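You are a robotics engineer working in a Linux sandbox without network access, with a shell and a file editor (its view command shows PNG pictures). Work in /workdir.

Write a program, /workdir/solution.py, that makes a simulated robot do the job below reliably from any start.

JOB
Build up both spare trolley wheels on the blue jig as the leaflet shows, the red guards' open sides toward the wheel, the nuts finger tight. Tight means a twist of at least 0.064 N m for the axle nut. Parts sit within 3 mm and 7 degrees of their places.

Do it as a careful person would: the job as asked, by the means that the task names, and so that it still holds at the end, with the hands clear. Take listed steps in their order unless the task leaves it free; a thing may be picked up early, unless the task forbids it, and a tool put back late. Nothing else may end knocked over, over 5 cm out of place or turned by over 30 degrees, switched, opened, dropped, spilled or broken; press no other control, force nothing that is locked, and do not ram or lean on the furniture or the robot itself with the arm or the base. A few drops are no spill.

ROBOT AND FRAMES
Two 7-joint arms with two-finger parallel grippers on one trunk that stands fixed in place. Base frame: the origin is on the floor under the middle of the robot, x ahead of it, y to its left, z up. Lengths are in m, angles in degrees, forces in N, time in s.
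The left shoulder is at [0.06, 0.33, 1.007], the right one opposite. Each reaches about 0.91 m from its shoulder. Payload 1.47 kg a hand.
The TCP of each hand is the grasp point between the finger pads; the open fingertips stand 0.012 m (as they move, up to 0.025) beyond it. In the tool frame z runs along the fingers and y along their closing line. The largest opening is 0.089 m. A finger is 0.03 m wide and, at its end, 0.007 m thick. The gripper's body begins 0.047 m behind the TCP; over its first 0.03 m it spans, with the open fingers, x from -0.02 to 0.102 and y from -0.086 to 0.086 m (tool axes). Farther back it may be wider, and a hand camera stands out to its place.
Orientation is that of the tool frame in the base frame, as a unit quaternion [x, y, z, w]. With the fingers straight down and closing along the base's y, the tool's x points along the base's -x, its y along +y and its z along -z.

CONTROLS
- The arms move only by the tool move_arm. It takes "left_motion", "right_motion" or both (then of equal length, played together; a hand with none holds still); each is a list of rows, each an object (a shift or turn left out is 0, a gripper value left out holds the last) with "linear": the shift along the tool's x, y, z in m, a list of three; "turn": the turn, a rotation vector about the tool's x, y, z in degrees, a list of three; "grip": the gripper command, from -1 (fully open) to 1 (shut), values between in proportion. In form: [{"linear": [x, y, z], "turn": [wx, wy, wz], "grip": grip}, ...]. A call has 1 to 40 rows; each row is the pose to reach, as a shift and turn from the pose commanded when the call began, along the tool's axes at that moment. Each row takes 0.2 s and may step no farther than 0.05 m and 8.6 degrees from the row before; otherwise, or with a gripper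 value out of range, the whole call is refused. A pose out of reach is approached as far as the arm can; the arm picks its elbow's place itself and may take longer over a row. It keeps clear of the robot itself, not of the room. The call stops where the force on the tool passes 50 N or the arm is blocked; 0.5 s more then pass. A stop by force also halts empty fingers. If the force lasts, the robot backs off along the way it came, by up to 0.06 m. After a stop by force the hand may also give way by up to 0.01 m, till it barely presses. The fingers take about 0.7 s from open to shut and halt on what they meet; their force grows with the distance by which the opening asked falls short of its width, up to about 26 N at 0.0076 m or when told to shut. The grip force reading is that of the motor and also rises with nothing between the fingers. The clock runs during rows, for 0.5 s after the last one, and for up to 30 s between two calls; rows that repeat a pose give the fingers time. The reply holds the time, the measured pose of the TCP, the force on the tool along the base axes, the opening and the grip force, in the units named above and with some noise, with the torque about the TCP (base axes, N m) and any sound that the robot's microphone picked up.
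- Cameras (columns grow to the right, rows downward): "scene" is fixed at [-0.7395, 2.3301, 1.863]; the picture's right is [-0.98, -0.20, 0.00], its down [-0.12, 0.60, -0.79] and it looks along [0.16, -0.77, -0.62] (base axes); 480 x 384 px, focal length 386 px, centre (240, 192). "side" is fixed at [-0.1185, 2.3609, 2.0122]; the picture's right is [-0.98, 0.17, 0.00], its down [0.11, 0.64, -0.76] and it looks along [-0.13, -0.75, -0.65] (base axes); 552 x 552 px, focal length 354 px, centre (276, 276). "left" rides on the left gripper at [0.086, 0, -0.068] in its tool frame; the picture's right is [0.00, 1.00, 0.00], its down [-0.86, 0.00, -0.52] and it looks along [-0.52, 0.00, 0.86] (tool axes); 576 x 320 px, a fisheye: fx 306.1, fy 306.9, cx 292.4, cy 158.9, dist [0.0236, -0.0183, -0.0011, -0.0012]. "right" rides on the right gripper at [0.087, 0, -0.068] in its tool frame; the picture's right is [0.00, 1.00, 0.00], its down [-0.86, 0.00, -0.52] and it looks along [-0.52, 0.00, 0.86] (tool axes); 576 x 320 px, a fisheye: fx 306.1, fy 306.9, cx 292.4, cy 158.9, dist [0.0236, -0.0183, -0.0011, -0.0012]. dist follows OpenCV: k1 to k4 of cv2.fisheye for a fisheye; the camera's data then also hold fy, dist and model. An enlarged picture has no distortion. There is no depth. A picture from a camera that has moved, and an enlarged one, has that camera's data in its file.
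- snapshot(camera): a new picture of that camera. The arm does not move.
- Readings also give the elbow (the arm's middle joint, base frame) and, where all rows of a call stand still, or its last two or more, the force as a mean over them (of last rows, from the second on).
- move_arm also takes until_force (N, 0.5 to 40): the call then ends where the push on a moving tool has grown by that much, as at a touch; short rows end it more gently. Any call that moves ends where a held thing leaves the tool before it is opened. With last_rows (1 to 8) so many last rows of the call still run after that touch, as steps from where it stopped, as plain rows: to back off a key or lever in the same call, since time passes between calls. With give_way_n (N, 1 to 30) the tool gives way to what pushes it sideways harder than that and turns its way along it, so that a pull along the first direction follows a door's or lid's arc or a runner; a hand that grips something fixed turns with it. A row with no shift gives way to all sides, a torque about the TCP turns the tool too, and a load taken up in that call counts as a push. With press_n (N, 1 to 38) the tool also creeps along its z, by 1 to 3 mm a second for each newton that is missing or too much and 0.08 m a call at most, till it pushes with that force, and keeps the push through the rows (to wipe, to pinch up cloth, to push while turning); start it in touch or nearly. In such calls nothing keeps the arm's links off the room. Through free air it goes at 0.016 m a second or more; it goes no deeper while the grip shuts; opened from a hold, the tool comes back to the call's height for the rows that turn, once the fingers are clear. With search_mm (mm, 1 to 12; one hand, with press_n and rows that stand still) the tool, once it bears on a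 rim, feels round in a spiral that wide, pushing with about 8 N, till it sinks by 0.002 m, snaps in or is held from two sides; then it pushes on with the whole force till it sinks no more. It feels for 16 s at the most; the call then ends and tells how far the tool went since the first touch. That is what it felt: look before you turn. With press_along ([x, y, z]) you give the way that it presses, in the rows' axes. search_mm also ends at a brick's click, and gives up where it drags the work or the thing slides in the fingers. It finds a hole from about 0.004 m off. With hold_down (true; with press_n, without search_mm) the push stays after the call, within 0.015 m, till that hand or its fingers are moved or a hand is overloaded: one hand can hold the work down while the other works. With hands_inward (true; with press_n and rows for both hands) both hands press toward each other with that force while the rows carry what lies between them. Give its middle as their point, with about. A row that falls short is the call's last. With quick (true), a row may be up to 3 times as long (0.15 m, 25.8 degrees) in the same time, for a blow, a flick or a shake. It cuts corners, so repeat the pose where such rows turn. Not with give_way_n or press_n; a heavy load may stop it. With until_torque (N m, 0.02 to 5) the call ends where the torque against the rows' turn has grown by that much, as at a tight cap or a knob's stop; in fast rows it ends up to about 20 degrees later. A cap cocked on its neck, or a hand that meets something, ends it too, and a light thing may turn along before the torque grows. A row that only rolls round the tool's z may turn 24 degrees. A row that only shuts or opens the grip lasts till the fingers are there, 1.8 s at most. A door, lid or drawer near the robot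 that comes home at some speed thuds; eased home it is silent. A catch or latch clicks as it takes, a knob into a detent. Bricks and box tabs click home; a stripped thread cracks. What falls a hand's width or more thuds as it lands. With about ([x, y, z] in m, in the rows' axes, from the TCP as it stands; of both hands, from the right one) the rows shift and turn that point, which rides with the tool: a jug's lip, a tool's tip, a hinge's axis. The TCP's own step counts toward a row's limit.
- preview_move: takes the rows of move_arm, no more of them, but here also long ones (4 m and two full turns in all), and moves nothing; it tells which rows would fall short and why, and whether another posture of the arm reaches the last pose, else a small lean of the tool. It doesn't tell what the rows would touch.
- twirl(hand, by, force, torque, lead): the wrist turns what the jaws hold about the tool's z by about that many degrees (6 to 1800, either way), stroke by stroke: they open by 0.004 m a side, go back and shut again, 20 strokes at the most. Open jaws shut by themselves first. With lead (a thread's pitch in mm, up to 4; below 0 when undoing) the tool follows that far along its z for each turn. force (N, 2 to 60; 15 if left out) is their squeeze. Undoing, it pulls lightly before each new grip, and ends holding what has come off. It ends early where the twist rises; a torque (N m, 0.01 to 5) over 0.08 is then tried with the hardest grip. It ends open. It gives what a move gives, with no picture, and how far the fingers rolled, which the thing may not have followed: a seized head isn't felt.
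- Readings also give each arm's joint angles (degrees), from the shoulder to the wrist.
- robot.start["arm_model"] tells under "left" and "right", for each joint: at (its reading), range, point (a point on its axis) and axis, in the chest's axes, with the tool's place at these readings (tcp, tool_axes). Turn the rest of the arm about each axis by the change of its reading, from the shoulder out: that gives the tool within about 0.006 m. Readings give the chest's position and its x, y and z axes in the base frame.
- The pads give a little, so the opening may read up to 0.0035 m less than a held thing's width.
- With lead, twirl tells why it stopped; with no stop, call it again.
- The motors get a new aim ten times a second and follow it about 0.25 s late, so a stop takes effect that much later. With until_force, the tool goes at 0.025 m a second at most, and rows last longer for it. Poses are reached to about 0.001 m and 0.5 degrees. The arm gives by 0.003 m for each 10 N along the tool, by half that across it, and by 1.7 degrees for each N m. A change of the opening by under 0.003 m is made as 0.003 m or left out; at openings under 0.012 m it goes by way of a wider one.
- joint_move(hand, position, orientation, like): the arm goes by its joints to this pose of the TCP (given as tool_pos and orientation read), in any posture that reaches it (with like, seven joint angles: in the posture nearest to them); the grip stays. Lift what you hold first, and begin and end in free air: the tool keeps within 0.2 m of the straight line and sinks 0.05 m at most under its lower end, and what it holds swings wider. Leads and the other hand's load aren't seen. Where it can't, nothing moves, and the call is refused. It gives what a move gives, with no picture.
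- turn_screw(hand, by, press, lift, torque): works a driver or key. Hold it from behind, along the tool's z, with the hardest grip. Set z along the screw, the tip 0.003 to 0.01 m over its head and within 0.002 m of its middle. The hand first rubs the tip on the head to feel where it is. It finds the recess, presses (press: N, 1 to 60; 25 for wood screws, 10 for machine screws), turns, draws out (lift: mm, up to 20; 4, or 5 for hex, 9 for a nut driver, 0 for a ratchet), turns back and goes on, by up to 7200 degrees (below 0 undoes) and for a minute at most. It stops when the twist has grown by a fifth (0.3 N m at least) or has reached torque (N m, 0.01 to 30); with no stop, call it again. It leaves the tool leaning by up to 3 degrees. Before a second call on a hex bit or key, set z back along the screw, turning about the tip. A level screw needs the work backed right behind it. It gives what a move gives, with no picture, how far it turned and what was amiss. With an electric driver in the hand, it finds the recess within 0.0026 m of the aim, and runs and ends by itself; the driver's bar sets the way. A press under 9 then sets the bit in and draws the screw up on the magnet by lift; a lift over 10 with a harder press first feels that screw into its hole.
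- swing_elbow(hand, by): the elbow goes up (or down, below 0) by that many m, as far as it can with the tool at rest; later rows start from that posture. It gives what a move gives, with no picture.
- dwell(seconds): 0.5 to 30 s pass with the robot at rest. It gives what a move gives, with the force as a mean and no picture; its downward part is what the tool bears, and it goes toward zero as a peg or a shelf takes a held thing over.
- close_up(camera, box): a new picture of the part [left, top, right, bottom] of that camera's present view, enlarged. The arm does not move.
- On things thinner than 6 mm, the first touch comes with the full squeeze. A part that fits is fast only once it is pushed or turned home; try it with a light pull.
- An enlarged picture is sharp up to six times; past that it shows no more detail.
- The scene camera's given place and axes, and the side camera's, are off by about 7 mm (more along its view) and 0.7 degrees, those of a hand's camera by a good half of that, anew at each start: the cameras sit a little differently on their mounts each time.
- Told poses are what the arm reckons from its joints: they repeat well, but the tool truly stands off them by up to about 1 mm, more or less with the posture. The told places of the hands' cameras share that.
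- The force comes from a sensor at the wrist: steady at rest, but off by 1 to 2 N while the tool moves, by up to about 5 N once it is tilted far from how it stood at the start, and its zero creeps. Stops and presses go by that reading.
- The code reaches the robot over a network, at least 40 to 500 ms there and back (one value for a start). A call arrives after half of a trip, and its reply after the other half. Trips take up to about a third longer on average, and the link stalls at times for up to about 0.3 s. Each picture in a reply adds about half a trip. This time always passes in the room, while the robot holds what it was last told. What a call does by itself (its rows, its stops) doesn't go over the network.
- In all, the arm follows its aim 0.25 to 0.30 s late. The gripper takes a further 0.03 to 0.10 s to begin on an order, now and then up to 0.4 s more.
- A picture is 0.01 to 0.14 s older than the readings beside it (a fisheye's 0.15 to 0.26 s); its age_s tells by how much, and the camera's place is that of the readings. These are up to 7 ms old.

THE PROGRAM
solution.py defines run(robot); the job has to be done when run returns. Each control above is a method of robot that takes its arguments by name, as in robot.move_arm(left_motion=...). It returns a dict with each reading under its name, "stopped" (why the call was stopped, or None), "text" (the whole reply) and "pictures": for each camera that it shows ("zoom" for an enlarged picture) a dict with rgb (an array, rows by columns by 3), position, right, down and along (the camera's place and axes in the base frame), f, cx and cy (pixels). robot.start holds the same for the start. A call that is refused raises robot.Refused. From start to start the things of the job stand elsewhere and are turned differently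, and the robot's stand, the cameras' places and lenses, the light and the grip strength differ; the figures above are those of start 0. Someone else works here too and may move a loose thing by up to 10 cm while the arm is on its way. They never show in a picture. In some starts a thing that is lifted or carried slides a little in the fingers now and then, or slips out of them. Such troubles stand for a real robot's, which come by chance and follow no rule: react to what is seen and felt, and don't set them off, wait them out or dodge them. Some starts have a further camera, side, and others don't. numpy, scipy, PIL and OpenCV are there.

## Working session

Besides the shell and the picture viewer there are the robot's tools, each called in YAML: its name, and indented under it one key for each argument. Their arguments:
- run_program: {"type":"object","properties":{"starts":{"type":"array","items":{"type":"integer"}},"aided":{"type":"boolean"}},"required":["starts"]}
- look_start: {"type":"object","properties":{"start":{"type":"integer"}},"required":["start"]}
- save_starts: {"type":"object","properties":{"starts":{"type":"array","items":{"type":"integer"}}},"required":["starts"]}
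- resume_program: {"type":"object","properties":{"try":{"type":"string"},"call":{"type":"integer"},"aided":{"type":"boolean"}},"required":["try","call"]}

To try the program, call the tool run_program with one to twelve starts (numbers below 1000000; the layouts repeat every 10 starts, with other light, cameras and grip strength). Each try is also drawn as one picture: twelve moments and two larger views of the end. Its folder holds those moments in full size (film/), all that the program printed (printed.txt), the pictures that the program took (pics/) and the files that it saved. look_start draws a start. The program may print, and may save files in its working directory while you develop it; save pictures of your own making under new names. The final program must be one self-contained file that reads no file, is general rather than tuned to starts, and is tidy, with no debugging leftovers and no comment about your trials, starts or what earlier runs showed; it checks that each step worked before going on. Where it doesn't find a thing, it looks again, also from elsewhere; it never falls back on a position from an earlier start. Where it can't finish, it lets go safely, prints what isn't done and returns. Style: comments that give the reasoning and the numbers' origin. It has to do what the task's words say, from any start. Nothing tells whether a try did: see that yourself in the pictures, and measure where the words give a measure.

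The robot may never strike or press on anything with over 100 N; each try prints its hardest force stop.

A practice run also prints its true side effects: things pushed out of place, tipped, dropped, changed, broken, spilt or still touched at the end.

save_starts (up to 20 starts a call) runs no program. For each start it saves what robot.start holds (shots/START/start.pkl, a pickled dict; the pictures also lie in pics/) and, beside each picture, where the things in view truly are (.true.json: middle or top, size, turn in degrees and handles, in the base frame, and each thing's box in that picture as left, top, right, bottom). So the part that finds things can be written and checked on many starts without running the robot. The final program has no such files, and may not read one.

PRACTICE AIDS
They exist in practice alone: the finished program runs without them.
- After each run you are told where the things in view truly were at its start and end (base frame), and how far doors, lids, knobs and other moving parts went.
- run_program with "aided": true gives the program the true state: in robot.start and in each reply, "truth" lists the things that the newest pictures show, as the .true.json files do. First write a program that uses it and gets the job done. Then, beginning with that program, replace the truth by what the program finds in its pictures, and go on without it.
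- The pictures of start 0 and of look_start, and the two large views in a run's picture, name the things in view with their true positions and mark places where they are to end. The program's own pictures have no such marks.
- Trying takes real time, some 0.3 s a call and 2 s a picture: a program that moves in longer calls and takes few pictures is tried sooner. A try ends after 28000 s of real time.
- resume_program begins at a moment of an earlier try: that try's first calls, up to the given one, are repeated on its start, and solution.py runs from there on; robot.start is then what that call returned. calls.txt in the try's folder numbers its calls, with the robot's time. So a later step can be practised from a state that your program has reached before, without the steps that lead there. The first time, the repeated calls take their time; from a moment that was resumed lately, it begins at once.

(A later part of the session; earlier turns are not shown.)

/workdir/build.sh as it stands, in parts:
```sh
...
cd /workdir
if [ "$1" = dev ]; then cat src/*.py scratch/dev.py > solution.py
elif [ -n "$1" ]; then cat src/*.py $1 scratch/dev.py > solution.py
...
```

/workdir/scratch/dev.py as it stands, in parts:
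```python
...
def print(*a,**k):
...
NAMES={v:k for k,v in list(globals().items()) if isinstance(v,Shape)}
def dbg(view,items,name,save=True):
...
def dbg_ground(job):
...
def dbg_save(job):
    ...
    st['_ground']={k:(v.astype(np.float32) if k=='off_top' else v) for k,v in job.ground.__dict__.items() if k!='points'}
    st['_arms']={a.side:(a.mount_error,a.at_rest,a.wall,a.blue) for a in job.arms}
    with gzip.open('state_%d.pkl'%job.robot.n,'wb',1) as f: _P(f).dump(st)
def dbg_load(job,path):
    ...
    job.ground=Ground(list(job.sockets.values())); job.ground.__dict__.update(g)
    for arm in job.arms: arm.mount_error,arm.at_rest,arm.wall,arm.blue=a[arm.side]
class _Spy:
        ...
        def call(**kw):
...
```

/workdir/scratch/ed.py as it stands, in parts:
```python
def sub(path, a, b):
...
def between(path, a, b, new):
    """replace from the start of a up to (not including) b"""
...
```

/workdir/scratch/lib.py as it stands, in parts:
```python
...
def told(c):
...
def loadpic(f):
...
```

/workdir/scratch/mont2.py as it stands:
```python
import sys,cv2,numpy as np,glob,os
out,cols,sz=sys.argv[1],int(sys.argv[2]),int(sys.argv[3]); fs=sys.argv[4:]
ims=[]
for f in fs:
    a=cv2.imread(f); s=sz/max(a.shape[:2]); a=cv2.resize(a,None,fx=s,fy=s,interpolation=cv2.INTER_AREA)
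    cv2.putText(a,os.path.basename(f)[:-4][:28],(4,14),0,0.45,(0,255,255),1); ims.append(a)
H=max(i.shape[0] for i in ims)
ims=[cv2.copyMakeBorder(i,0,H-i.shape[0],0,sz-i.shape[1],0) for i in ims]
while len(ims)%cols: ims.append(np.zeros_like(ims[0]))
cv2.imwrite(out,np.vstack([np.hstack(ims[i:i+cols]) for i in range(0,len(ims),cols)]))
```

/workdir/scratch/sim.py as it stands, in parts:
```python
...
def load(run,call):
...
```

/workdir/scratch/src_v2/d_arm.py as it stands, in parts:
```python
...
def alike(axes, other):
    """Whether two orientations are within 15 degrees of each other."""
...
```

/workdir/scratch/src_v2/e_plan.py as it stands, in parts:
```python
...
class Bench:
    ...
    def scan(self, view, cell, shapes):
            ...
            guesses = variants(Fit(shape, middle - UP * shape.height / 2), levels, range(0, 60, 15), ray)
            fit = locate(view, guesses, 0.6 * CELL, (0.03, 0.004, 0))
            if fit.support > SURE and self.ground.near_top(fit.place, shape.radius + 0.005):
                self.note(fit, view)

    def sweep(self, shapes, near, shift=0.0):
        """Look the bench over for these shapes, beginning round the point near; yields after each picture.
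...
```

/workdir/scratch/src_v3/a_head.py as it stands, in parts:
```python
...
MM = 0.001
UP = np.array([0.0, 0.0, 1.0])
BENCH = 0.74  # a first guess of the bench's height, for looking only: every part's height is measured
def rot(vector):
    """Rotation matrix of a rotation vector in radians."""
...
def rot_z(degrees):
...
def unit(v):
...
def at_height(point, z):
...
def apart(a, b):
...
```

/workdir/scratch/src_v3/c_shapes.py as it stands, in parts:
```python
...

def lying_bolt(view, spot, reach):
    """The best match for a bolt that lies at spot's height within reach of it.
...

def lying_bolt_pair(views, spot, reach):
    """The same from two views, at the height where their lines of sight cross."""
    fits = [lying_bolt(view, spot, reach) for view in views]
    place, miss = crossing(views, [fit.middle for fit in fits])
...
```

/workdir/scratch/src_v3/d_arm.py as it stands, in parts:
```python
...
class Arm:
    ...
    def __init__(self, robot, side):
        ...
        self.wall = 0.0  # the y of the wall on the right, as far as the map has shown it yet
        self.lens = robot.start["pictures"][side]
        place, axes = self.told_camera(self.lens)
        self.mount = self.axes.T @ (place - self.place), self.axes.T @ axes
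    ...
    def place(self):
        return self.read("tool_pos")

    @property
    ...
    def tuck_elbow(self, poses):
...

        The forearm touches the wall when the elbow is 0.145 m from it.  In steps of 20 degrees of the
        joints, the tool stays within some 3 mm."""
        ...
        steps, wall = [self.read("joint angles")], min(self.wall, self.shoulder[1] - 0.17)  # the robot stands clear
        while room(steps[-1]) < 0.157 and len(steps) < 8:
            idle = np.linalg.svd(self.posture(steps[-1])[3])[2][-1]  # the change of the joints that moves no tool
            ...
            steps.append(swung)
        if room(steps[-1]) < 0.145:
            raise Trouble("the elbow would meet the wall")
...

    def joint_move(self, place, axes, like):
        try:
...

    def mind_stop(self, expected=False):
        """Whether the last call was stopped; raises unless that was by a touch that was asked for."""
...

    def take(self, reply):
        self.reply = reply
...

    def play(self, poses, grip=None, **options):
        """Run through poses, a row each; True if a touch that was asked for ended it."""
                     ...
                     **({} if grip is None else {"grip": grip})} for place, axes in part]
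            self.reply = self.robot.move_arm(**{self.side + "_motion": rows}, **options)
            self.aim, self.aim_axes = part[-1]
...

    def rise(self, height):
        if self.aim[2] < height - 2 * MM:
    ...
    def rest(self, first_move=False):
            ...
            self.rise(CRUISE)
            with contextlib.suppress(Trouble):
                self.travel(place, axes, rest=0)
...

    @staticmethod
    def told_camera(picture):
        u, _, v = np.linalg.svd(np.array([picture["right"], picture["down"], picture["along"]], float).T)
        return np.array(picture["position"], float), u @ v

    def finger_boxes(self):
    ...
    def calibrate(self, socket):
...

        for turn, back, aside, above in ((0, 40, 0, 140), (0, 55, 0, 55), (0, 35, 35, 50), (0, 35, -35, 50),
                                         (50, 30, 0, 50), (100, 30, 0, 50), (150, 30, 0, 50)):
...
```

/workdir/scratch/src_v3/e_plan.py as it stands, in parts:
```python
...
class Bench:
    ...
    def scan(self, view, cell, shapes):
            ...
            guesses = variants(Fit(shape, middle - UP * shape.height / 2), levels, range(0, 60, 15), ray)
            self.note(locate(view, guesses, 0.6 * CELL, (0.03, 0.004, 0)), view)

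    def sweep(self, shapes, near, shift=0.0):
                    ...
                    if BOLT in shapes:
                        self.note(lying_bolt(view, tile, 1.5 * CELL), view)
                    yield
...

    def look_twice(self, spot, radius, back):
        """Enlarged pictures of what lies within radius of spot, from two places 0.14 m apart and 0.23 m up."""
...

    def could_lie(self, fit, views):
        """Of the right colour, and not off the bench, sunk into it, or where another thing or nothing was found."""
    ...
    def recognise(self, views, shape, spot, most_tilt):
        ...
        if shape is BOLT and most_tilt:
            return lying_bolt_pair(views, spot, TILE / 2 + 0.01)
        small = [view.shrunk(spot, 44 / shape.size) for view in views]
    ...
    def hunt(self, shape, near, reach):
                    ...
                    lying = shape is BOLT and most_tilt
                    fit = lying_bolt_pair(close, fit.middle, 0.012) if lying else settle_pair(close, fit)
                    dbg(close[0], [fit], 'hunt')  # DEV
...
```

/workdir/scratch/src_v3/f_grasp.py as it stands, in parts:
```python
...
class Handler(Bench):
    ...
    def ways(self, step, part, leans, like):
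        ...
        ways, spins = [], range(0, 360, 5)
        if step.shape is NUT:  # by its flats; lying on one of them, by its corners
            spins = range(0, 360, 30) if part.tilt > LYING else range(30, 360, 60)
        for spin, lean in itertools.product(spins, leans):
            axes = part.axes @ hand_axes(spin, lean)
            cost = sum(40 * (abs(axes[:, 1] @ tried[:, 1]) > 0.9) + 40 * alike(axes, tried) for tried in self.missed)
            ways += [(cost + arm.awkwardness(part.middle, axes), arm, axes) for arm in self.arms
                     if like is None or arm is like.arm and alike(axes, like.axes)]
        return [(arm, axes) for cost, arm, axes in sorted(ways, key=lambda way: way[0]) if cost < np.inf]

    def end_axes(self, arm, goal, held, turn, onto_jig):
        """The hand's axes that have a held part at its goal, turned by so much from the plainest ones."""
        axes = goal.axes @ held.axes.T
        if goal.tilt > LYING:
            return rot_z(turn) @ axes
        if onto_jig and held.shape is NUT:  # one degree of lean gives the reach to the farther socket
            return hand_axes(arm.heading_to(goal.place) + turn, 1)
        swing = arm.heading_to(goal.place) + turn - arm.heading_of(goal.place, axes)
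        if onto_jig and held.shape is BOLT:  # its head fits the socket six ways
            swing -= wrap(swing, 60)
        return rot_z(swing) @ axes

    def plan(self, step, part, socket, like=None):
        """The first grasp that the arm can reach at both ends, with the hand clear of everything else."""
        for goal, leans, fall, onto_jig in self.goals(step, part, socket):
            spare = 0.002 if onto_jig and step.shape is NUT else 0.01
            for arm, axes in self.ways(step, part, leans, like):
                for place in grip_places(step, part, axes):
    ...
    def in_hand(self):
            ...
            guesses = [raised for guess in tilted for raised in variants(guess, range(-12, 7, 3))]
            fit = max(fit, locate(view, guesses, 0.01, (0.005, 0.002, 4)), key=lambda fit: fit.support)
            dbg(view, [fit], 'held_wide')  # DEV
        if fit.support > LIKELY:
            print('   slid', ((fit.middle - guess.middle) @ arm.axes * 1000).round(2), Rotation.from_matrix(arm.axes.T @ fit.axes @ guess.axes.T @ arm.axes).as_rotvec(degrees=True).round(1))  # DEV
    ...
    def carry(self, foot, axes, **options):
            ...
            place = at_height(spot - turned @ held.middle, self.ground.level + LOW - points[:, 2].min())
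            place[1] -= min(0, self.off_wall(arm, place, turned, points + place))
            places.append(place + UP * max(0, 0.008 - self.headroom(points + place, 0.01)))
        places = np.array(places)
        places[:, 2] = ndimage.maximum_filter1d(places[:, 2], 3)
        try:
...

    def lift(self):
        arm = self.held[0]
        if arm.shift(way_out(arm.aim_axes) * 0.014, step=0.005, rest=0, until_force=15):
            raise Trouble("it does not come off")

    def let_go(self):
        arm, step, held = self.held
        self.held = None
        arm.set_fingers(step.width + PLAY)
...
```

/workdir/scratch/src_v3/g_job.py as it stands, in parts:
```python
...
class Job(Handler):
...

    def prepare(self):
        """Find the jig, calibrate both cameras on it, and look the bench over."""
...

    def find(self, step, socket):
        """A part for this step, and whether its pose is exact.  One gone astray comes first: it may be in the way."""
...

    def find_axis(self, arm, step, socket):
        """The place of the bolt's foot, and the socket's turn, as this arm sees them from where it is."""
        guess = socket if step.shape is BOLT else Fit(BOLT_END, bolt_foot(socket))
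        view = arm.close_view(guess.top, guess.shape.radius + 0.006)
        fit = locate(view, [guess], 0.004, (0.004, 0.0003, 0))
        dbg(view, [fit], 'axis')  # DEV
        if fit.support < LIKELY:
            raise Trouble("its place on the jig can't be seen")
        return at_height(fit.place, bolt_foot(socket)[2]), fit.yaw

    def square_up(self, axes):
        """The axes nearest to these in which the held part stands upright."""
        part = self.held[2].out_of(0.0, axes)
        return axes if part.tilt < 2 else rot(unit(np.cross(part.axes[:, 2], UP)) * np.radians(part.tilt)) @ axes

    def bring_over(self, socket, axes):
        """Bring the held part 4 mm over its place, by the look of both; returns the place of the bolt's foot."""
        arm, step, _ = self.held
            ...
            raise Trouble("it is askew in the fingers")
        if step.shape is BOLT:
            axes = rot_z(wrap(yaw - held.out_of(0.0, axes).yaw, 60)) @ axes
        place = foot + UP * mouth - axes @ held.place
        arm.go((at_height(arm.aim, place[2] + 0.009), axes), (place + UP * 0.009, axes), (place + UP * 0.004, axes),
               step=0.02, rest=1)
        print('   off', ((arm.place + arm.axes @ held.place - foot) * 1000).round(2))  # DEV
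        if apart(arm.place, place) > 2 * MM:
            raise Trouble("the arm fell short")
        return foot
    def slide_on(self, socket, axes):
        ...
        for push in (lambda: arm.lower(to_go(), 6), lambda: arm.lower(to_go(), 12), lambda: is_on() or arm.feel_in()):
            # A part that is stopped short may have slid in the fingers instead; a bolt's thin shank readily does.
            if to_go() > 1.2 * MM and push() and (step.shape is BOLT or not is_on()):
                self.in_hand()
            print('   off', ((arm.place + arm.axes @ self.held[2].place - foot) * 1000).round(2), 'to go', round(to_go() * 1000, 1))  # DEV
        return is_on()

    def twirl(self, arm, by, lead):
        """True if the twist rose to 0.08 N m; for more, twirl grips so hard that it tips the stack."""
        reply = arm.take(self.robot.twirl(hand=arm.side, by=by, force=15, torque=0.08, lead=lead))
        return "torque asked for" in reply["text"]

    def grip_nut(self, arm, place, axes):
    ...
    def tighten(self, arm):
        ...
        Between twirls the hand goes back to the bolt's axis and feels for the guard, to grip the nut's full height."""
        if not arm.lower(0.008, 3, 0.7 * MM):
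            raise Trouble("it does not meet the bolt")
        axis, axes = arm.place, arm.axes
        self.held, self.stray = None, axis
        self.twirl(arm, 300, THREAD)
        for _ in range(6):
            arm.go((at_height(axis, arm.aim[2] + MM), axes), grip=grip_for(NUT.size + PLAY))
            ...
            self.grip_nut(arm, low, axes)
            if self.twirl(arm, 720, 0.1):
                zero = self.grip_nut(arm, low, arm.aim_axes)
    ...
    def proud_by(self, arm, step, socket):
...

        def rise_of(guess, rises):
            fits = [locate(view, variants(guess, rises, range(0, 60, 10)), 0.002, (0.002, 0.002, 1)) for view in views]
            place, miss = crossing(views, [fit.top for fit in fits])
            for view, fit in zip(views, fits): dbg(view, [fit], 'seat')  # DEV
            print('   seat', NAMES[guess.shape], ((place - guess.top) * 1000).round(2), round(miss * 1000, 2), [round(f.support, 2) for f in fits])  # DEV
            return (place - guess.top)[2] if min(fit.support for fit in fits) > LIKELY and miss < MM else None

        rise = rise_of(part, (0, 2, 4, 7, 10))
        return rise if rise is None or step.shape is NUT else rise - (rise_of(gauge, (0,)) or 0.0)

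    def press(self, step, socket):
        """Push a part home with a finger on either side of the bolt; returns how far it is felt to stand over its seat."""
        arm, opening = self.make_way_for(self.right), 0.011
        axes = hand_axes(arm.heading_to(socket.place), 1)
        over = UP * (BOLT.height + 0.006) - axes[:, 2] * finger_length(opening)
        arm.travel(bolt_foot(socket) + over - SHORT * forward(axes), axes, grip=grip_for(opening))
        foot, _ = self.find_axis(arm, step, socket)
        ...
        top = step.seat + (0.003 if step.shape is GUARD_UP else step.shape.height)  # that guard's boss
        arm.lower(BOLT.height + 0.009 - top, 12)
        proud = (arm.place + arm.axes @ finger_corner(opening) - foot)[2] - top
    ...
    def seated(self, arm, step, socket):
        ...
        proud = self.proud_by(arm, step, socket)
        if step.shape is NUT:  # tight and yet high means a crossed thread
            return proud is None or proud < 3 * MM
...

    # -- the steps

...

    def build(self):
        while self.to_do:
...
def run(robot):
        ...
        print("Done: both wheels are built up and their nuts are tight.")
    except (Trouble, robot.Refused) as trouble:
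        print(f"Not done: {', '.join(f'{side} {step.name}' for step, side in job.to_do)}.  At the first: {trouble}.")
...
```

View /workdir/scratch/a.png

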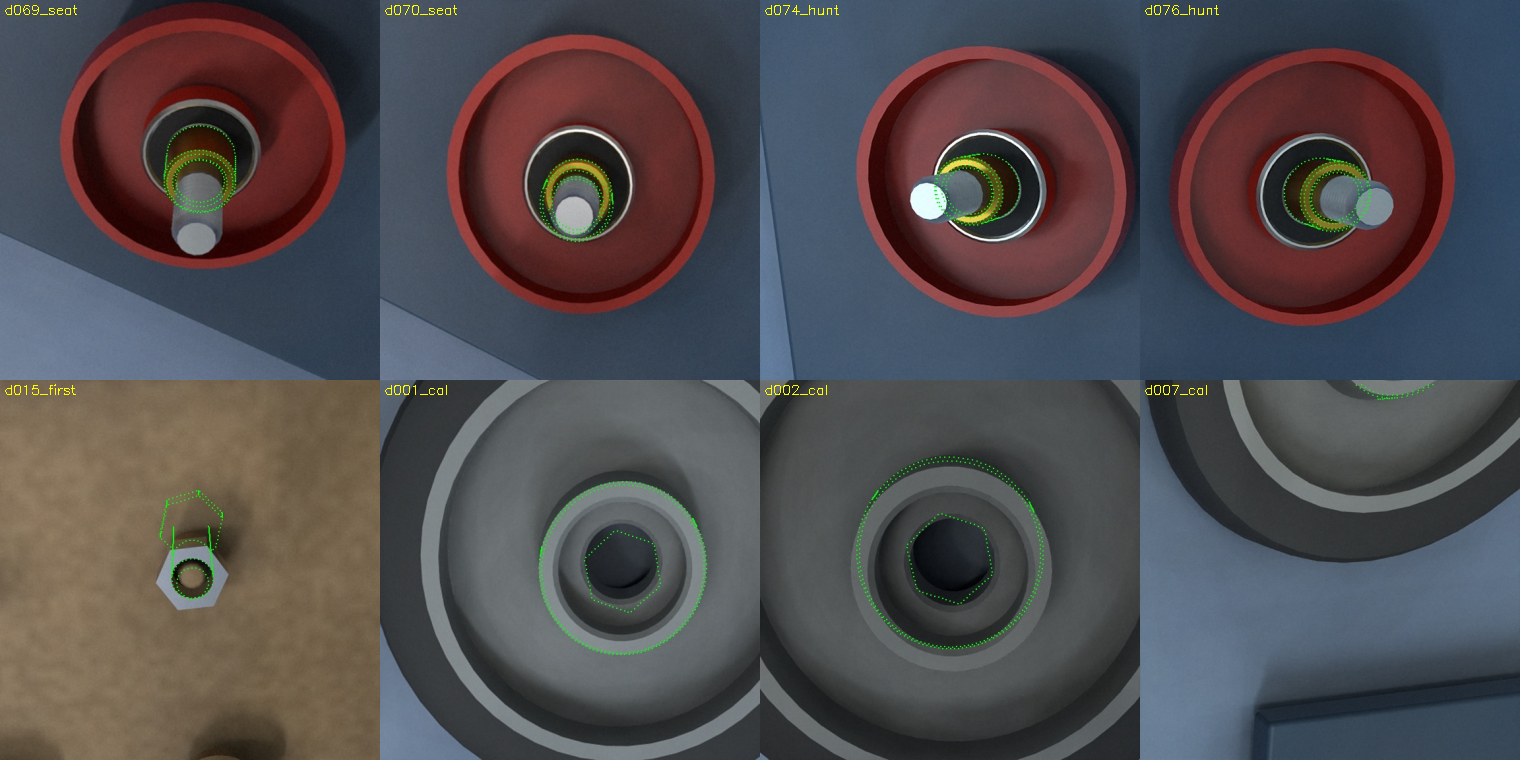

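```bash
cd /workdir; cat > scratch/rec.py <<'E'
exec(open('/workdir/scratch/sim.py').read())
class Rec:
    """pictures of a recorded run, by my call numbers"""
    def __init__(s,run):
        s.run=run; s.dir='/workdir/runs/'+run; s.log=open(s.dir+'/log.txt').read().split('\n')
        s.moves={int(m.group(1)):l for l in s.log if (m:=re.match(r'#(\d+) ',l))}
        pics=[f for f in sorted(glob.glob(s.dir+'/pics/*.png'),key=lambda f:int(os.path.basename(f).split('_')[0])) if not os.path.basename(f).startswith('000')]
        gaps=[n for n in range(1,max(s.moves)+3) if n not in s.moves]
        s.pic=dict(zip(gaps,pics)); s.states=sorted(int(f.split('_')[-1][:-4]) for f in glob.glob(s.dir+'/state_*.pkl'))
        s.job=load(run,s.states[0]) if s.states else None
    def side(s,n): return s.moves[max(k for k in s.moves if k<n)].split()[3]
    def view(s,n):
        p=loadpic(s.pic[n]); arm=getattr(s.job,s.side(n)) if s.job else None
        C,R=told(p); X=arm.mount_error if arm else np.zeros(6)
        return View(p,C+R@X[:3],R@rot(X[3:]),(),arm.blue if arm else 0)
    def before(s,pattern):
        """(line, number of the last move before it, step) for each log line that matches"""
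        n=0; step=None
        for l in s.log:
            if m:=re.match(r'#(\d+) ',l): n=int(m.group(1))
            if l.startswith('STEP'): step=l[5:]
            if re.search(pattern,l): yield l,n,step
E
cat > scratch/t31.py <<'E'
exec(open('/workdir/scratch/rec.py').read())
for run in sys.argv[1:]:
    r=Rec(run)
    for l,n,st in r.before(r'^   seat SPACER'):
        socket=r.job.sockets[st.split()[-1]]; foot=bolt_foot(socket); views=[r.view(n-1),r.view(n+1)]
        part=Fit(SPACER,foot+UP*0.015,socket.axes); out=[]
        for blind in (0,1):
            for v in views: v.blind=[(foot+UP*0.036,np.eye(3),np.array([.0035,.0035,.006]))]*blind
            pairs=[[locate(v,variants(part,[k]),0.002,(0.002,0.002,1)) for v in views] for k in (0,2,4,7,10)]
            fits=max(pairs,key=lambda p:min(f.support for f in p)); pl,miss=crossing(views,[f.top for f in fits])
            out.append('%s -> %.1f miss %.1f'%([[round(f.support,2) for f in p] for p in pairs],(pl-part.top)[2]*1000,miss*1000))
        print(run,n,re.sub(' +',' ',l)); print('    ',out[0]); print('    ',out[1],flush=True)
        if n>440: break
E
python3 scratch/t31.py 026_start68 026_start61 026_start62 026_start63 2>&1 | sed 's/np.float64//g' | cut -c1-200
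```

```text
026_start68 251  seat SPACER [-1.83 -0.29 -4.29] 0.7 [0.54, 0.38]
     [[0.54, 0.34], [0.53, 0.36], [0.44, 0.55], [0.46, 0.37], [0.18, 0.38]] -> -0.1 miss 0.4
     [[0.69, 0.72], [0.69, 0.72], [0.64, 0.72], [0.64, 0.72], [0.24, 0.7]] -> -0.0 miss 0.4
026_start68 388  seat SPACER [0.79 0.79 9.92] 0.19 [0.55, 0.7]
     [[0.31, 0.4], [0.32, 0.39], [0.55, 0.37], [0.55, 0.69], [0.55, 0.7]] -> 10.0 miss 0.2
     [[0.42, 0.36], [0.59, 0.36], [0.74, 0.5], [0.73, 0.76], [0.73, 0.75]] -> 10.0 miss 0.2
026_start68 409  seat SPACER [ 0.89 0.87 10.11] 0.52 [0.55, 0.7]
     [[0.32, 0.4], [0.31, 0.4], [0.55, 0.39], [0.55, 0.7], [0.55, 0.7]] -> 10.1 miss 0.5
     [[0.42, 0.38], [0.73, 0.37], [0.74, 0.77], [0.73, 0.78], [0.74, 0.78]] -> 10.1 miss 0.5
026_start68 427  seat SPACER [-0.06 -0.13 10.42] 0.17 [0.63, 0.82]
     [[0.35, 0.45], [0.35, 0.4], [0.63, 0.5], [0.63, 0.82], [0.63, 0.81]] -> 10.5 miss 0.2
     [[0.49, 0.54], [0.5, 0.61], [0.5, 0.6], [0.82, 0.88], [0.83, 0.87]] -> 10.5 miss 0.2
026_start68 442  seat SPACER [0.31 0.46 9.66] 0.13 [0.56, 0.79]
     [[0.37, 0.42], [0.37, 0.43], [0.55, 0.52], [0.56, 0.79], [0.55, 0.79]] -> 9.7 miss 0.1
     [[0.5, 0.44], [0.5, 0.58], [0.72, 0.58], [0.72, 0.83], [0.73, 0.83]] -> 9.7 miss 0.1
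026_start61 249  seat SPACER [-2.36 -0.77 -4.43] 0.16 [0.57, 0.38]
     [[0.57, 0.32], [0.54, 0.24], [0.53, 0.53], [0.51, 0.32], [0.15, 0.38]] -> -0.2 miss 0.0
     [[0.74, 0.71], [0.7, 0.7], [0.69, 0.71], [0.69, 0.7], [0.25, 0.67]] -> 0.1 miss 0.0
026_start61 266  seat SPACER [0.17 0.5 0.59] 0.25 [0.56, 0.52]
     [[0.56, 0.33], [0.53, 0.25], [0.53, 0.52], [0.53, 0.51], [0.16, 0.37]] -> 0.4 miss 0.2
     [[0.73, 0.73], [0.7, 0.73], [0.69, 0.71], [0.69, 0.7], [0.7, 0.66]] -> 0.7 miss 0.3
026_start61 287  seat SPACER [0.22 0.14 0.04] 0.17 [0.56, 0.56]
     [[0.56, 0.34], [0.56, 0.56], [0.51, 0.36], [0.48, 0.37], [0.15, 0.37]] -> 0.0 miss 0.2
     [[0.73, 0.77], [0.72, 0.76], [0.58, 0.75], [0.57, 0.72], [0.23, 0.62]] -> 0.0 miss 0.2
026_start62 252  seat SPACER [-2.74 -2.4 -7.1 ] 0.58 [0.57, 0.39]
     [[0.57, 0.38], [0.55, 0.57], [0.55, 0.56], [0.5, 0.39], [0.16, 0.39]] -> -2.7 miss 0.7
     [[0.74, 0.76], [0.72, 0.76], [0.71, 0.75], [0.7, 0.72], [0.19, 0.43]] -> -2.4 miss 0.7
026_start62 269  seat SPACER [-0.12 -0.68 -1.49] 0.13 [0.58, 0.57]
     [[0.58, 0.57], [0.54, 0.57], [0.54, 0.56], [0.51, 0.38], [0.16, 0.4]] -> -1.5 miss 0.1
     [[0.75, 0.77], [0.7, 0.77], [0.7, 0.77], [0.69, 0.74], [0.16, 0.42]] -> -1.4 miss 0.1
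026_start62 290  seat SPACER [ 0.11 -0.23 -0.42] 0.16 [0.55, 0.64]
     [[0.55, 0.4], [0.55, 0.64], [0.55, 0.63], [0.55, 0.48], [0.15, 0.4]] -> -0.4 miss 0.2
     [[0.72, 0.85], [0.72, 0.85], [0.72, 0.81], [0.66, 0.79], [0.23, 0.52]] -> -0.4 miss 0.2
026_start63 253  seat SPACER [0.49 0.86 0.2 ] 0.0 [0.62, 0.64]
     [[0.62, 0.43], [0.62, 0.42], [0.57, 0.64], [0.58, 0.64], [0.16, 0.37]] -> 0.1 miss 0.0
     [[0.78, 0.88], [0.78, 0.87], [0.73, 0.87], [0.74, 0.86], [0.23, 0.86]] -> 0.3 miss 0.0
026_start63 274  seat SPACER [0.12 0.21 0.22] 0.13 [0.61, 0.62]
     [[0.61, 0.35], [0.59, 0.32], [0.59, 0.62], [0.54, 0.61], [0.34, 0.41]] -> 0.3 miss 0.1
     [[0.8, 0.84], [0.71, 0.83], [0.72, 0.83], [0.74, 0.82], [0.24, 0.82]] -> 0.3 miss 0.1
```

```bash
cd /workdir; cat > scratch/t32.py <<'E'
exec(open('/workdir/scratch/rec.py').read())
for run in sys.argv[1:]:
    r=Rec(run); out=[]
    if not r.job: continue
    for l,n,st in r.before(r'fit find (BOLT|NUT|SOCKET).*tilt 0.0'):
        if n<50 and 'SOCKET' not in l: continue
        shape=globals()[l.split()[2]]
        P=np.array(re.search(r'\[(.*)\]',l).group(1).split(),float)/1000; ks=[]
        k=n+2
        while k in r.pic: ks.append(k); k+=1
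        vs=[r.view(k) for k in ks]; v=min(vs,key=lambda v:np.linalg.norm(v.project(P)-np.array(v.rgb.shape[1::-1])/2))
        if n<50: continue
        f=Fit(shape,P); pts=f.top+grid([-.001,0,.001],[-.001,0,.001],[0])
        out.append('%s(%.0f,%.0f) s%s h%.2f'%(l.split()[2][0],P[0]*1000,P[1]*1000,l.split()[-1],np.median(v.hue(pts))))
    print(run[-2:],'; '.join(out),flush=True)
E
python3 scratch/t32.py $(cd runs; ls -d 026_* 025_start51) 2>&1 | cut -c1-400
```

```text
51 N(647,-412) s0.70 h-0.84; N(653,-356) s0.82 h-0.81; N(653,-356) s0.82 h-0.81; B(528,-62) s0.62 h-0.27; B(808,-147) s0.65 h-0.27; B(808,-147) s0.65 h-0.27
60 B(564,-357) s0.59 h-0.25; N(716,-381) s0.76 h-0.83; N(706,-325) s0.70 h-0.82; N(706,-325) s0.74 h-0.82; B(607,-127) s0.63 h-0.28
61 N(646,-410) s0.69 h-0.83; N(652,-354) s0.82 h-0.81; B(527,-60) s0.63 h-0.24; B(527,-60) s0.64 h-0.24; B(807,-146) s0.59 h-0.30; B(807,-146) s0.60 h-0.30
62 B(573,-383) s0.64 h-0.26; B(699,-435) s0.56 h-0.26; B(699,-435) s0.56 h-0.26; N(687,-378) s0.74 h-0.83; N(687,-378) s0.74 h-0.83; N(694,-322) s0.73 h-0.81
63 N(698,-375) s0.83 h-0.81; N(704,-319) s0.77 h-0.79; N(704,-319) s0.77 h-0.79; B(565,-163) s0.63 h-0.25; B(565,-163) s0.65 h-0.25; B(565,-163) s0.65 h-0.25; B(566,-96) s0.73 h-0.26
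64 N(599,-494) s0.72 h-0.86; N(599,-438) s0.70 h-0.85; N(599,-438) s0.71 h-0.85; B(820,-532) s0.53 h-0.27; B(771,-277) s0.78 h-0.24; B(771,-277) s0.78 h-0.24
66 B(533,-381) s0.60 h-0.27; N(658,-379) s0.73 h-0.83; B(653,-322) s0.69 h-0.81; B(653,-322) s0.71 h-0.81; B(867,-303) s0.59 h-0.26
67 N(715,-422) s0.77 h-0.85; N(718,-366) s0.84 h-0.83; B(776,-66) s0.97 h-0.29; B(776,-66) s0.98 h-0.29
68 N(730,-376) s0.78 h-0.83; N(731,-320) s0.74 h-0.83; N(729,-377) s0.70 h-0.81; N(729,-320) s0.77 h-0.78; N(729,-320) s0.77 h-0.78; B(569,-155) s0.64 h-0.25; B(555,-87) s0.62 h-0.26
69 N(672,-522) s0.76 h-0.85; B(703,-516) s0.58 h-0.27; N(671,-465) s0.71 h-0.84; B(593,-226) s0.61 h-0.26
76 B(534,-379) s0.53 h-0.25; N(659,-377) s0.74 h-0.83; B(653,-320) s0.55 h-0.80; B(653,-320) s0.55 h-0.80; B(653,-320) s0.55 h-0.80; B(867,-300) s0.55 h-0.27
```

```bash
cd /workdir; python3 - <<'E'
exec(open('scratch/ed.py').read())
# ---- arm: common height, refusals
sub('d_arm.py','''        self.lens = robot.start["pictures"][side]
''','''        self.bias = np.zeros(3)  # how much higher this arm tells things than both arms do on average
        self.lens = robot.start["pictures"][side]
''')
sub('d_arm.py','''        return self.read("tool_pos")
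''','''        return self.read("tool_pos") - self.bias
''')
sub('d_arm.py','''    @staticmethod
    def told_camera(picture):
        u, _, v = np.linalg.svd(np.array([picture["right"], picture["down"], picture["along"]], float).T)
        return np.array(picture["position"], float), u @ v
''','''    def told_camera(self, picture):
        u, _, v = np.linalg.svd(np.array([picture["right"], picture["down"], picture["along"]], float).T)
        return picture["position"] - self.bias, u @ v
''')
between('d_arm.py','    def joint_move(self, place, axes, like):','    def mind_stop','''    def call(self, control, **arguments):
        try:
            self.reply = control(**arguments)
        except self.robot.Refused as refusal:
            raise Trouble(f"the {self.side} arm can't make that move") from refusal

    def joint_move(self, place, axes, like):
        self.call(self.robot.joint_move, hand=self.side, position=(place + self.bias).tolist(),
                  orientation=Rotation.from_matrix(axes).as_quat().tolist(), like=list(map(float, like)))
        self.aim, self.aim_axes = place, axes
        self.mind_stop()

''')
between('d_arm.py','    def take(self, reply):','    def play(','')
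sub('d_arm.py','''self.reply = self.robot.move_arm(**{self.side + "_motion": rows}, **options)''','''self.call(self.robot.move_arm, **{self.side + "_motion": rows}, **options)''')
sub('d_arm.py','''    def rise(self, height):''','''    def twirl(self, by, lead):
        """True if the twist rose to 0.08 N m; for more, twirl grips so hard that it tips the stack."""
        self.call(self.robot.twirl, hand=self.side, by=by, force=15, torque=0.08, lead=lead)
        self.restart_aim()
        return "torque asked for" in self.reply["text"]

    def rise(self, height):''')
sub('d_arm.py','The forearm touches the wall when the elbow is 0.145 m from it.','The forearm touches the wall when the elbow is 0.147 m from it.')
sub('d_arm.py','room(steps[-1]) < 0.157 and','room(steps[-1]) < 0.163 and')
sub('d_arm.py','if room(steps[-1]) < 0.145:','if room(steps[-1]) < 0.153:')
sub('d_arm.py','''        for turn, back, aside, above in ((0, 40''','''        if self.least_lean(socket.top + UP * 0.025) > 10:
            raise Trouble("the jig is out of reach")
        for turn, back, aside, above in ((0, 40''')

# ---- shapes: lying bolt pair moves to the bench
between('c_shapes.py','\n\ndef lying_bolt_pair',None,'')

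# ---- bench
sub('e_plan.py','''            self.note(locate(view, guesses, 0.6 * CELL, (0.03, 0.004, 0)), view)
''','''            fit = locate(view, guesses, 0.6 * CELL, (0.03, 0.004, 0))
            # From straight above a nut has a bolt's outline, but it shows wood or the bench in its middle.
            if shape is not BOLT or BOLT.hues[0] < view.hue(fit.top) < BOLT.hues[1]:
                self.note(fit, view)
''')
between('e_plan.py','    def look_twice(','    def could_lie(','''    def shanks(self):
        """Boxes within the bolts in the jig: they hide much of a small part that is on them."""
        return [(bolt.place + UP * 0.028, np.eye(3), np.array([3.5, 3.5, 14]) * MM)
                for bolt in self.fixed if bolt.shape is BOLT]

    def look_twice(self, spot, radius, back):
        """Enlarged pictures of what lies within radius of spot, from two places 0.14 m apart and 0.23 m up.

        The hand leans more the farther out it looks: near the robot, a lean would straighten the wrist.
        Near the wall it also turns toward it, which keeps the wrist and the forearm away."""
        arm, wall = self.make_way_for(self.left if spot[1] > 0 else self.right), self.ground.wall
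        above = np.array([min(0.36 + spot[0] / 2, 0.8) - back, max(spot[1], wall + 0.2), self.ground.level + 0.23])
        heading, views = -30 * (spot[1] < wall + 0.27), []
        for eye in sorted((above + [0, aside, 0] for aside in (-0.07, 0.07)), key=lambda eye: apart(eye, arm.place)):
            axes = hand_axes(heading, 22 + np.degrees(np.arctan2((spot - eye) @ rot_z(heading)[:, 0], 0.22)))
            arm.travel(eye - axes @ arm.mount[0], axes, grip=-1)
            views.append(arm.close_view(spot, radius))
            views[-1].blind += self.shanks()
        return views

    def lying_bolt(self, views, spot, reach):
        """A bolt on its side in two views.  Their lines of sight cross 7 to 12 mm over what it lies on."""
        fits = [grey_stripe(view, spot, reach) for view in views]
        place, miss = crossing(views, [fit.middle for fit in fits])
        seen, mapped = place[2] - 0.0095, self.ground.under(place)
        fit = fits[0].moved(at_height(place, (mapped if abs(seen - mapped) < 0.006 else seen) + 0.005) - fits[0].middle)
        fit.support = min(fit.support for fit in fits) * (miss < 0.004 and alike(fits[0].axes, fits[1].axes))
        return fit

''')
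sub('c_shapes.py','def lying_bolt(view','def grey_stripe(view')
sub('e_plan.py','self.note(lying_bolt(view, tile','self.note(grey_stripe(view, tile')
sub('e_plan.py','return lying_bolt_pair(views, spot','return self.lying_bolt(views, spot')
sub('e_plan.py','fit = lying_bolt_pair(close,','fit = self.lying_bolt(close,')

# ---- handler
sub('f_grasp.py','''            fit = max(fit, locate(view, guesses, 0.01, (0.005, 0.002, 4)), key=lambda fit: fit.support)
            dbg(view, [fit], 'held_wide')  # DEV
''','''            slid = locate(view, guesses, 0.01, (0.005, 0.002, 4))
            dbg(view, [slid], 'held_wide')  # DEV
            fit = slid if slid.support > SURE else fit
''')
sub('f_grasp.py','''            place[1] -= min(0, self.off_wall(arm, place, turned, points + place))
            places.append(place + UP * max(0, 0.008 - self.headroom(points + place, 0.01)))
''','''            place[1] -= min(0, self.off_wall(arm, place, turned, points + place))
            place -= unit(at_height(place - arm.shoulder, 0)) * max(0, 0.005 - arm.spare_reach(place + UP * 0.04, turned))
            places.append(place + UP * max(0, 0.008 - self.headroom(points + place, 0.01)))
''')
between('f_grasp.py','    def lift(self):','    def let_go','''    def lift(self):
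        """Draw the held part off its peg, the bolt or the socket; a move aside before that would drag them."""
        arm, step, held = self.held
        sunk = -self.headroom(held.out_of(arm.aim, arm.aim_axes).carry(step.shape.filling), 0.002)
        if arm.shift(way_out(arm.aim_axes) * max(0.014, sunk + 0.008), step=0.005, rest=0, until_force=15):
            raise Trouble("it does not come off")

''')

# ---- job
between('g_job.py','    def prepare(self):','    def find(self','''    def find_jig(self):
        """Both sockets, each as the arm on its side finds it in calibrating its camera there."""
        def pair():
            """They stand 0.13 m apart.  Wheels are sought as well, since a hub alone may pass for a socket."""
            return next((sorted(two, key=lambda socket: -socket.place[1])
                         for two in itertools.combinations(self.found(SOCKET), 2)
                         if abs(apart(two[0].place, two[1].place) - 0.13) < 0.012), None)

        while self.search([WHEEL, SOCKET], np.array([0.62, -0.06, BENCH]), pair):
            sockets = {}
            for arm, socket in zip(self.arms, pair()):
                try:
                    sockets[arm.side] = self.make_way_for(arm).calibrate(socket)
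                except Trouble:
                    print('RES false socket', socket.place)  # DEV
                    self.loose.remove(socket)
                    self.mistaken.append(socket)
                    arm.mount_error = np.zeros(6)
                    arm.rest()
            if len(sockets) == 2:
                return sockets
        raise Fatal("the jig was not found")

    def prepare(self):
        """Find the jig, bring both arms' heights to agree on it, and look the bench over."""
        for arm in self.arms:
            arm.rest(first_move=True)
        sockets = self.find_jig()
        for arm in self.arms:
            arm.bias = UP * (sockets[arm.side].top[2] - np.mean([socket.top[2] for socket in sockets.values()]))
            arm.restart_aim()
            self.sockets[arm.side] = sockets[arm.side].moved(-arm.bias)
        self.loose, self.fixed, self.mistaken = [], list(self.sockets.values()), []
        self.ground = Ground(self.fixed)
        for _ in self.sweep(PARTS, np.array([0.6, -0.5, BENCH])):
            pass
        for part in self.loose: print('   loose', NAMES[part.shape], (part.place * 1000).round(), round(part.support, 2))  # DEV
        dbg_ground(self)  # DEV

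''')
between('g_job.py','    def find_axis(','    def square_up','''    def find_axis(self, arm, step, socket):
        """The place of the bolt's foot, and the socket's turn, as this arm sees them from where it is.

        The jig is not fixed to the bench: the socket, with all that is on it, is kept up to date by this."""
        guess = socket if step.shape is BOLT else Fit(BOLT_END, bolt_foot(socket))
        for reach, least in ((0.004, LIKELY), (0.02, SURE)):
            view = arm.close_view(guess.top, guess.shape.radius + reach + 0.002)
            fit = locate(view, [guess], reach, (reach, 0.0003, 0))
            dbg(view, [fit], 'axis')  # DEV
            if fit.support > least:
                shift = at_height(fit.place - socket.place, 0)
                for thing in [thing for thing in self.fixed if apart(thing.place, socket.place) < MM]:
                    thing.place = thing.place + shift
                return bolt_foot(socket), fit.yaw
        raise Trouble("its place on the jig can't be seen")

''')
sub('g_job.py','''            # A part that is stopped short may have slid in the fingers instead; a bolt's thin shank readily does.
            if to_go() > 1.2 * MM and push() and (step.shape is BOLT or not is_on()):
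                self.in_hand()
''','''            if to_go() > 1.2 * MM and push() and not is_on():
                self.in_hand()  # it may have slid in the fingers as it was stopped
''')
sub('g_job.py','''        return is_on()

    def twirl(self, arm, by, lead):
        """True if the twist rose to 0.08 N m; for more, twirl grips so hard that it tips the stack."""
        reply = arm.take(self.robot.twirl(hand=arm.side, by=by, force=15, torque=0.08, lead=lead))
        return "torque asked for" in reply["text"]
''','''        if is_on():
            return True
        self.lift()
        return False
''')
sub('g_job.py','''        if not arm.lower(0.008, 3, 0.7 * MM):
            raise Trouble("it does not meet the bolt")
        axis, axes = arm.place, arm.axes
        self.held, self.stray = None, axis
        self.twirl(arm, 300, THREAD)
''','''        self.stray = arm.place  # from now on it may have caught the thread, and must not be lifted
        if not arm.lower(0.012, 3, 0.7 * MM):
            raise Trouble("it does not meet the bolt")
        axis, axes = arm.place, arm.axes
        arm.twirl(300, THREAD)
''')
sub('g_job.py','if self.twirl(arm, 720, 0.1):','if arm.twirl(720, 0.1):')
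between('g_job.py','        def rise_of(guess, rises):','    def press(','''        def rise_of(guess, rises):
            pairs = [[locate(view, variants(guess, [rise], range(0, 60, 10)), 0.002, (0.002, 0.002, 1)) for view in views]
                     for rise in rises]
            fits = max(pairs, key=lambda pair: min(fit.support for fit in pair))
            place, miss = crossing(views, [fit.top for fit in fits])
            for view, fit in zip(views, fits): dbg(view, [fit], 'seat')  # DEV
            print('   seat', NAMES[guess.shape], ((place - guess.top) * 1000).round(2), round(miss * 1000, 2), [round(f.support, 2) for f in fits])  # DEV
            return (place - guess.top)[2] if min(fit.support for fit in fits) > LIKELY and miss < 1.5 * MM else None

        error = 0.0 if step.shape is NUT else rise_of(gauge, [0]) or 0.0
        for view in views:
            view.blind += self.shanks()
        rise = rise_of(part, (0, 3, 6, 10))
        return None if rise is None else rise - error

''')
sub('g_job.py','arm.lower(BOLT.height + 0.009 - top, 12)','arm.lower(BOLT.height + 0.012 - top, 12)')
between('g_job.py','        if step.shape is NUT:  # tight and yet','    # -- the steps','''        if step.shape is BOLT:
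            return proud is not None and abs(proud) < 2.5 * MM
        if step.shape in (SPACER, NUT):  # too narrow to press on, but the fingers have felt them go on
            return proud is None or proud < 3 * MM
        # Without the part, the fingers would come down at least 3 mm lower.
        return proud is not None and abs(proud) < 0.9 * MM or -2.2 * MM < self.press(step, socket) < 1.5 * MM

''')
between('g_job.py','''        if step.shape is NUT:
            self.tighten(arm)''','    def build(self):','''        if step.shape is NUT:
            self.tighten(arm)
        self.let_go()
        self.stray = socket.place
        if not any(self.seated(arm, step, socket) for _ in range(2)):
            # What has gone onto the bolt can't be anywhere else, and a second one must not go on top.
            raise (Trouble if step.shape in (BOLT, NUT) else Fatal)("it is not in its place")
        self.stray = None
        return True

    def recover(self, trouble):
        """Empty the hand and raise it over whatever may have fallen, so that the step can begin anew."""
        if self.held and self.stray is None and not isinstance(trouble, Slipped):
            arm, step, _ = self.held
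            spot, axes = self.free_spot(step.shape), self.square_up(arm.aim_axes)
            with contextlib.suppress(Trouble):
                self.lift()
                self.put_down(spot, rot_z(arm.heading_to(spot) - arm.heading_of(spot, axes)) @ axes)
        if self.held:
            part = self.let_go()
            self.stray = part.middle if self.stray is None else self.stray
        for arm in self.arms:
            if not arm.at_rest:
                arm.rise(self.ground.level + 0.16)

''')
s=open('src/g_job.py').read().replace('(Trouble, robot.Refused)','Trouble').replace('suppressTrouble','suppress(Trouble)'); open('src/g_job.py','w').write(s)
sub('scratch/dev.py',"(a.mount_error,a.at_rest,a.wall,a.blue) for a","(a.mount_error,a.at_rest,a.wall,a.blue,a.bias) for a")
sub('scratch/dev.py',"    for arm in job.arms: arm.mount_error,arm.at_rest,arm.wall,arm.blue=a[arm.side]","    for arm in job.arms: arm.mount_error,arm.at_rest,arm.wall,arm.blue,arm.bias=(*a[arm.side],np.zeros(3))[:5]; arm.restart_aim()\n    job.sockets={k:next(t for t in job.fixed if t.shape is SOCKET and apart(t.place,v.place)<MM) for k,v in job.sockets.items()}")
E
tail -18 src/g_job.py; ./build.sh dev; grep -n "blind" src/*.py
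```

```text
            self.to_do.pop(0)
            if all(later.shape is not step.shape for later, _ in self.to_do):  # further finds of it were false
                self.loose = [part for part in self.loose if part.shape is not step.shape]


def run(robot):
    job = Job(robot)
    try:
        job.prepare()
        job.build()
        print("Done: both wheels are built up and their nuts are tight.")
    except Trouble as trouble:
        print(f"Not done: {', '.join(f'{side} {step.name}' for step, side in job.to_do)}.  At the first: {trouble}.")
        with contextlib.suppress(Trouble):
            job.recover(trouble)
    for arm in job.arms:
        with contextlib.suppress(Trouble):
            arm.rest()
src/b_view.py:11:    def __init__(self, picture, place, axes, blind=(), blue=0.0):
src/b_view.py:17:        self.blind = blind  # boxes (centre, axes, half sizes) that hide things: the fingers
src/b_view.py:49:        for centre, axes, half in self.blind:
src/b_view.py:67:        return View(dict(rgb=rgb, f=f, fy=fy, cx=cx, cy=cy), self.place, self.axes, self.blind)
src/e_plan.py:183:            views[-1].blind += self.shanks()
src/g_job.py:205:            view.blind += self.shanks()
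```

```bash
cd /workdir; python3 - <<'E'
import re,glob
exec(open('scratch/sim.py').read())
job=Job(R)
for p in ([.685,-.07,.79],[.685,.03,.79],[.82,-.03,.79]): print(p,[a.least_lean(np.array(p)) for a in job.arms])
for f in sorted(glob.glob('/workdir/runs/026_*/log.txt')):
    t=open(f).read()
    cal=re.findall(r'fit cal .* sup ([\d.]+)',t); ax=sorted(re.findall(r'fit axis (\w)\w+ .* sup ([\d.]+) (d\d+)',t),key=lambda x:x[1])
    held=sorted(re.findall(r'fit held (\w+) .* sup ([\d.]+) (d\d+)',t),key=lambda x:x[1])
    print(f[-10:-8],'cal',sorted(cal)[:4],'axis',[' '.join(a) for a in ax if float(a[1])>.2][:5],'held',[' '.join(a) for a in held[:3]])
E
```

```text
Traceback (most recent call last):
  File "<stdin>", line 2, in <module>
  File "<string>", line 1, in <module>
  File "<string>", line 4, in <module>
NameError: name 'np' is not defined
```

```bash
cd /workdir; sed -i "s|^_d=.*|_d='/workdir/scratch'|" scratch/lib.py; python3 - <<'E'
import re,glob
exec(open('scratch/sim.py').read())
job=Job(R)
for p in ([.685,-.07,.79],[.685,.03,.79],[.82,-.03,.79]): print(p,[a.least_lean(np.array(p)) for a in job.arms])
for f in sorted(glob.glob('/workdir/runs/026_*/log.txt')):
    t=open(f).read()
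    cal=re.findall(r'fit cal .* sup ([\d.]+)',t); ax=sorted(re.findall(r'fit axis (\w)\w+ .* sup ([\d.]+) (d\d+)',t),key=lambda x:x[1])
    held=sorted(re.findall(r'fit held (\w+) .* sup ([\d.]+) (d\d+)',t),key=lambda x:x[1])
    print(f[-10:-8],'cal',*sorted(cal)[:4],'| axis',*[' '.join(a)+',' for a in ax if float(a[1])>.2][:5],'| held',*[' '.join(a)+',' for a in held[:3]])
E
```

```text
[0.685, -0.07, 0.79] [6, 3]
[0.685, 0.03, 0.79] [3, 3]
[0.82, -0.03, 0.79] [35, 27]
60 cal 0.49 0.52 0.52 0.54 | axis B 0.35 d089, B 0.38 d041, B 0.38 d049, B 0.43 d130, B 0.44 d105, | held WHEEL 0.58 d082, BEARING 0.60 d050, WHEEL 0.60 d093,
61 cal 0.51 0.52 0.56 0.57 | axis S 0.53 d017, S 0.53 d025, B 0.59 d130, B 0.65 d110, B 0.65 d155, | held WHEEL 0.52 d102, WHEEL 0.60 d088, BEARING 0.64 d111,
62 cal 0.54 0.55 0.58 0.59 | axis S 0.39 d017, S 0.53 d027, B 0.68 d105, B 0.68 d192, B 0.69 d097, | held BOLT 0.39 d019, WHEEL 0.65 d098, BEARING 0.66 d106,
63 cal 0.52 0.53 0.54 0.60 | axis B 0.59 d119, S 0.61 d017, S 0.64 d025, B 0.68 d035, B 0.73 d101, | held BOLT 0.51 d028, BOLT 0.58 d027, WHEEL 0.59 d094,
64 cal 0.51 0.53 0.53 0.57 | axis S 0.48 d017, S 0.51 d025, B 0.59 d065, B 0.66 d097, B 0.67 d073, | held BOLT 0.53 d026, WHEEL 0.57 d090, WHEEL 0.61 d082,
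65 cal 0.00 0.00 0.00 0.00 | axis | held
66 cal 0.51 0.53 0.56 0.56 | axis S 0.41 d038, S 0.44 d070, S 0.45 d048, S 0.45 d076, S 0.46 d064, | held BOLT 0.30 d056, BOLT 0.31 d059, BOLT 0.35 d040,
67 cal 0.57 0.57 0.59 0.62 | axis S 0.51 d017, | held BOLT 0.48 d019, BOLT 0.77 d018,
68 cal 0.51 0.53 0.53 0.58 | axis S 0.44 d017, S 0.52 d025, B 0.71 d115, B 0.72 d051, B 0.72 d059, | held BOLT 0.37 d027, BEARING 0.61 d052, BEARING 0.64 d060,
69 cal 0.52 0.55 0.55 0.56 | axis S 0.49 d017, S 0.58 d025, B 0.63 d082, B 0.66 d090, B 0.68 d066, | held BOLT 0.53 d027, WHEEL 0.53 d091, WHEEL 0.62 d083,
76 cal 0.51 0.52 0.58 0.58 | axis | held
77 cal 0.18 0.19 0.21 0.36 | axis | held
```

```bash
cd /workdir; sed -i 's/self.least_lean(socket.top + UP \* 0.025) > 10/self.least_lean(socket.top + UP * 0.025) > 20/' src/d_arm.py; cd runs; python3 ../scratch/mont2.py ../scratch/a.png 5 300 026_start60/d089* 026_start60/d041* 026_start60/d049* 026_start60/d130* 026_start60/d105* 026_start62/d017* 026_start66/d038* 026_start68/d017* 026_start62/d019* 026_start68/d027*
```

```text
(no output)
```

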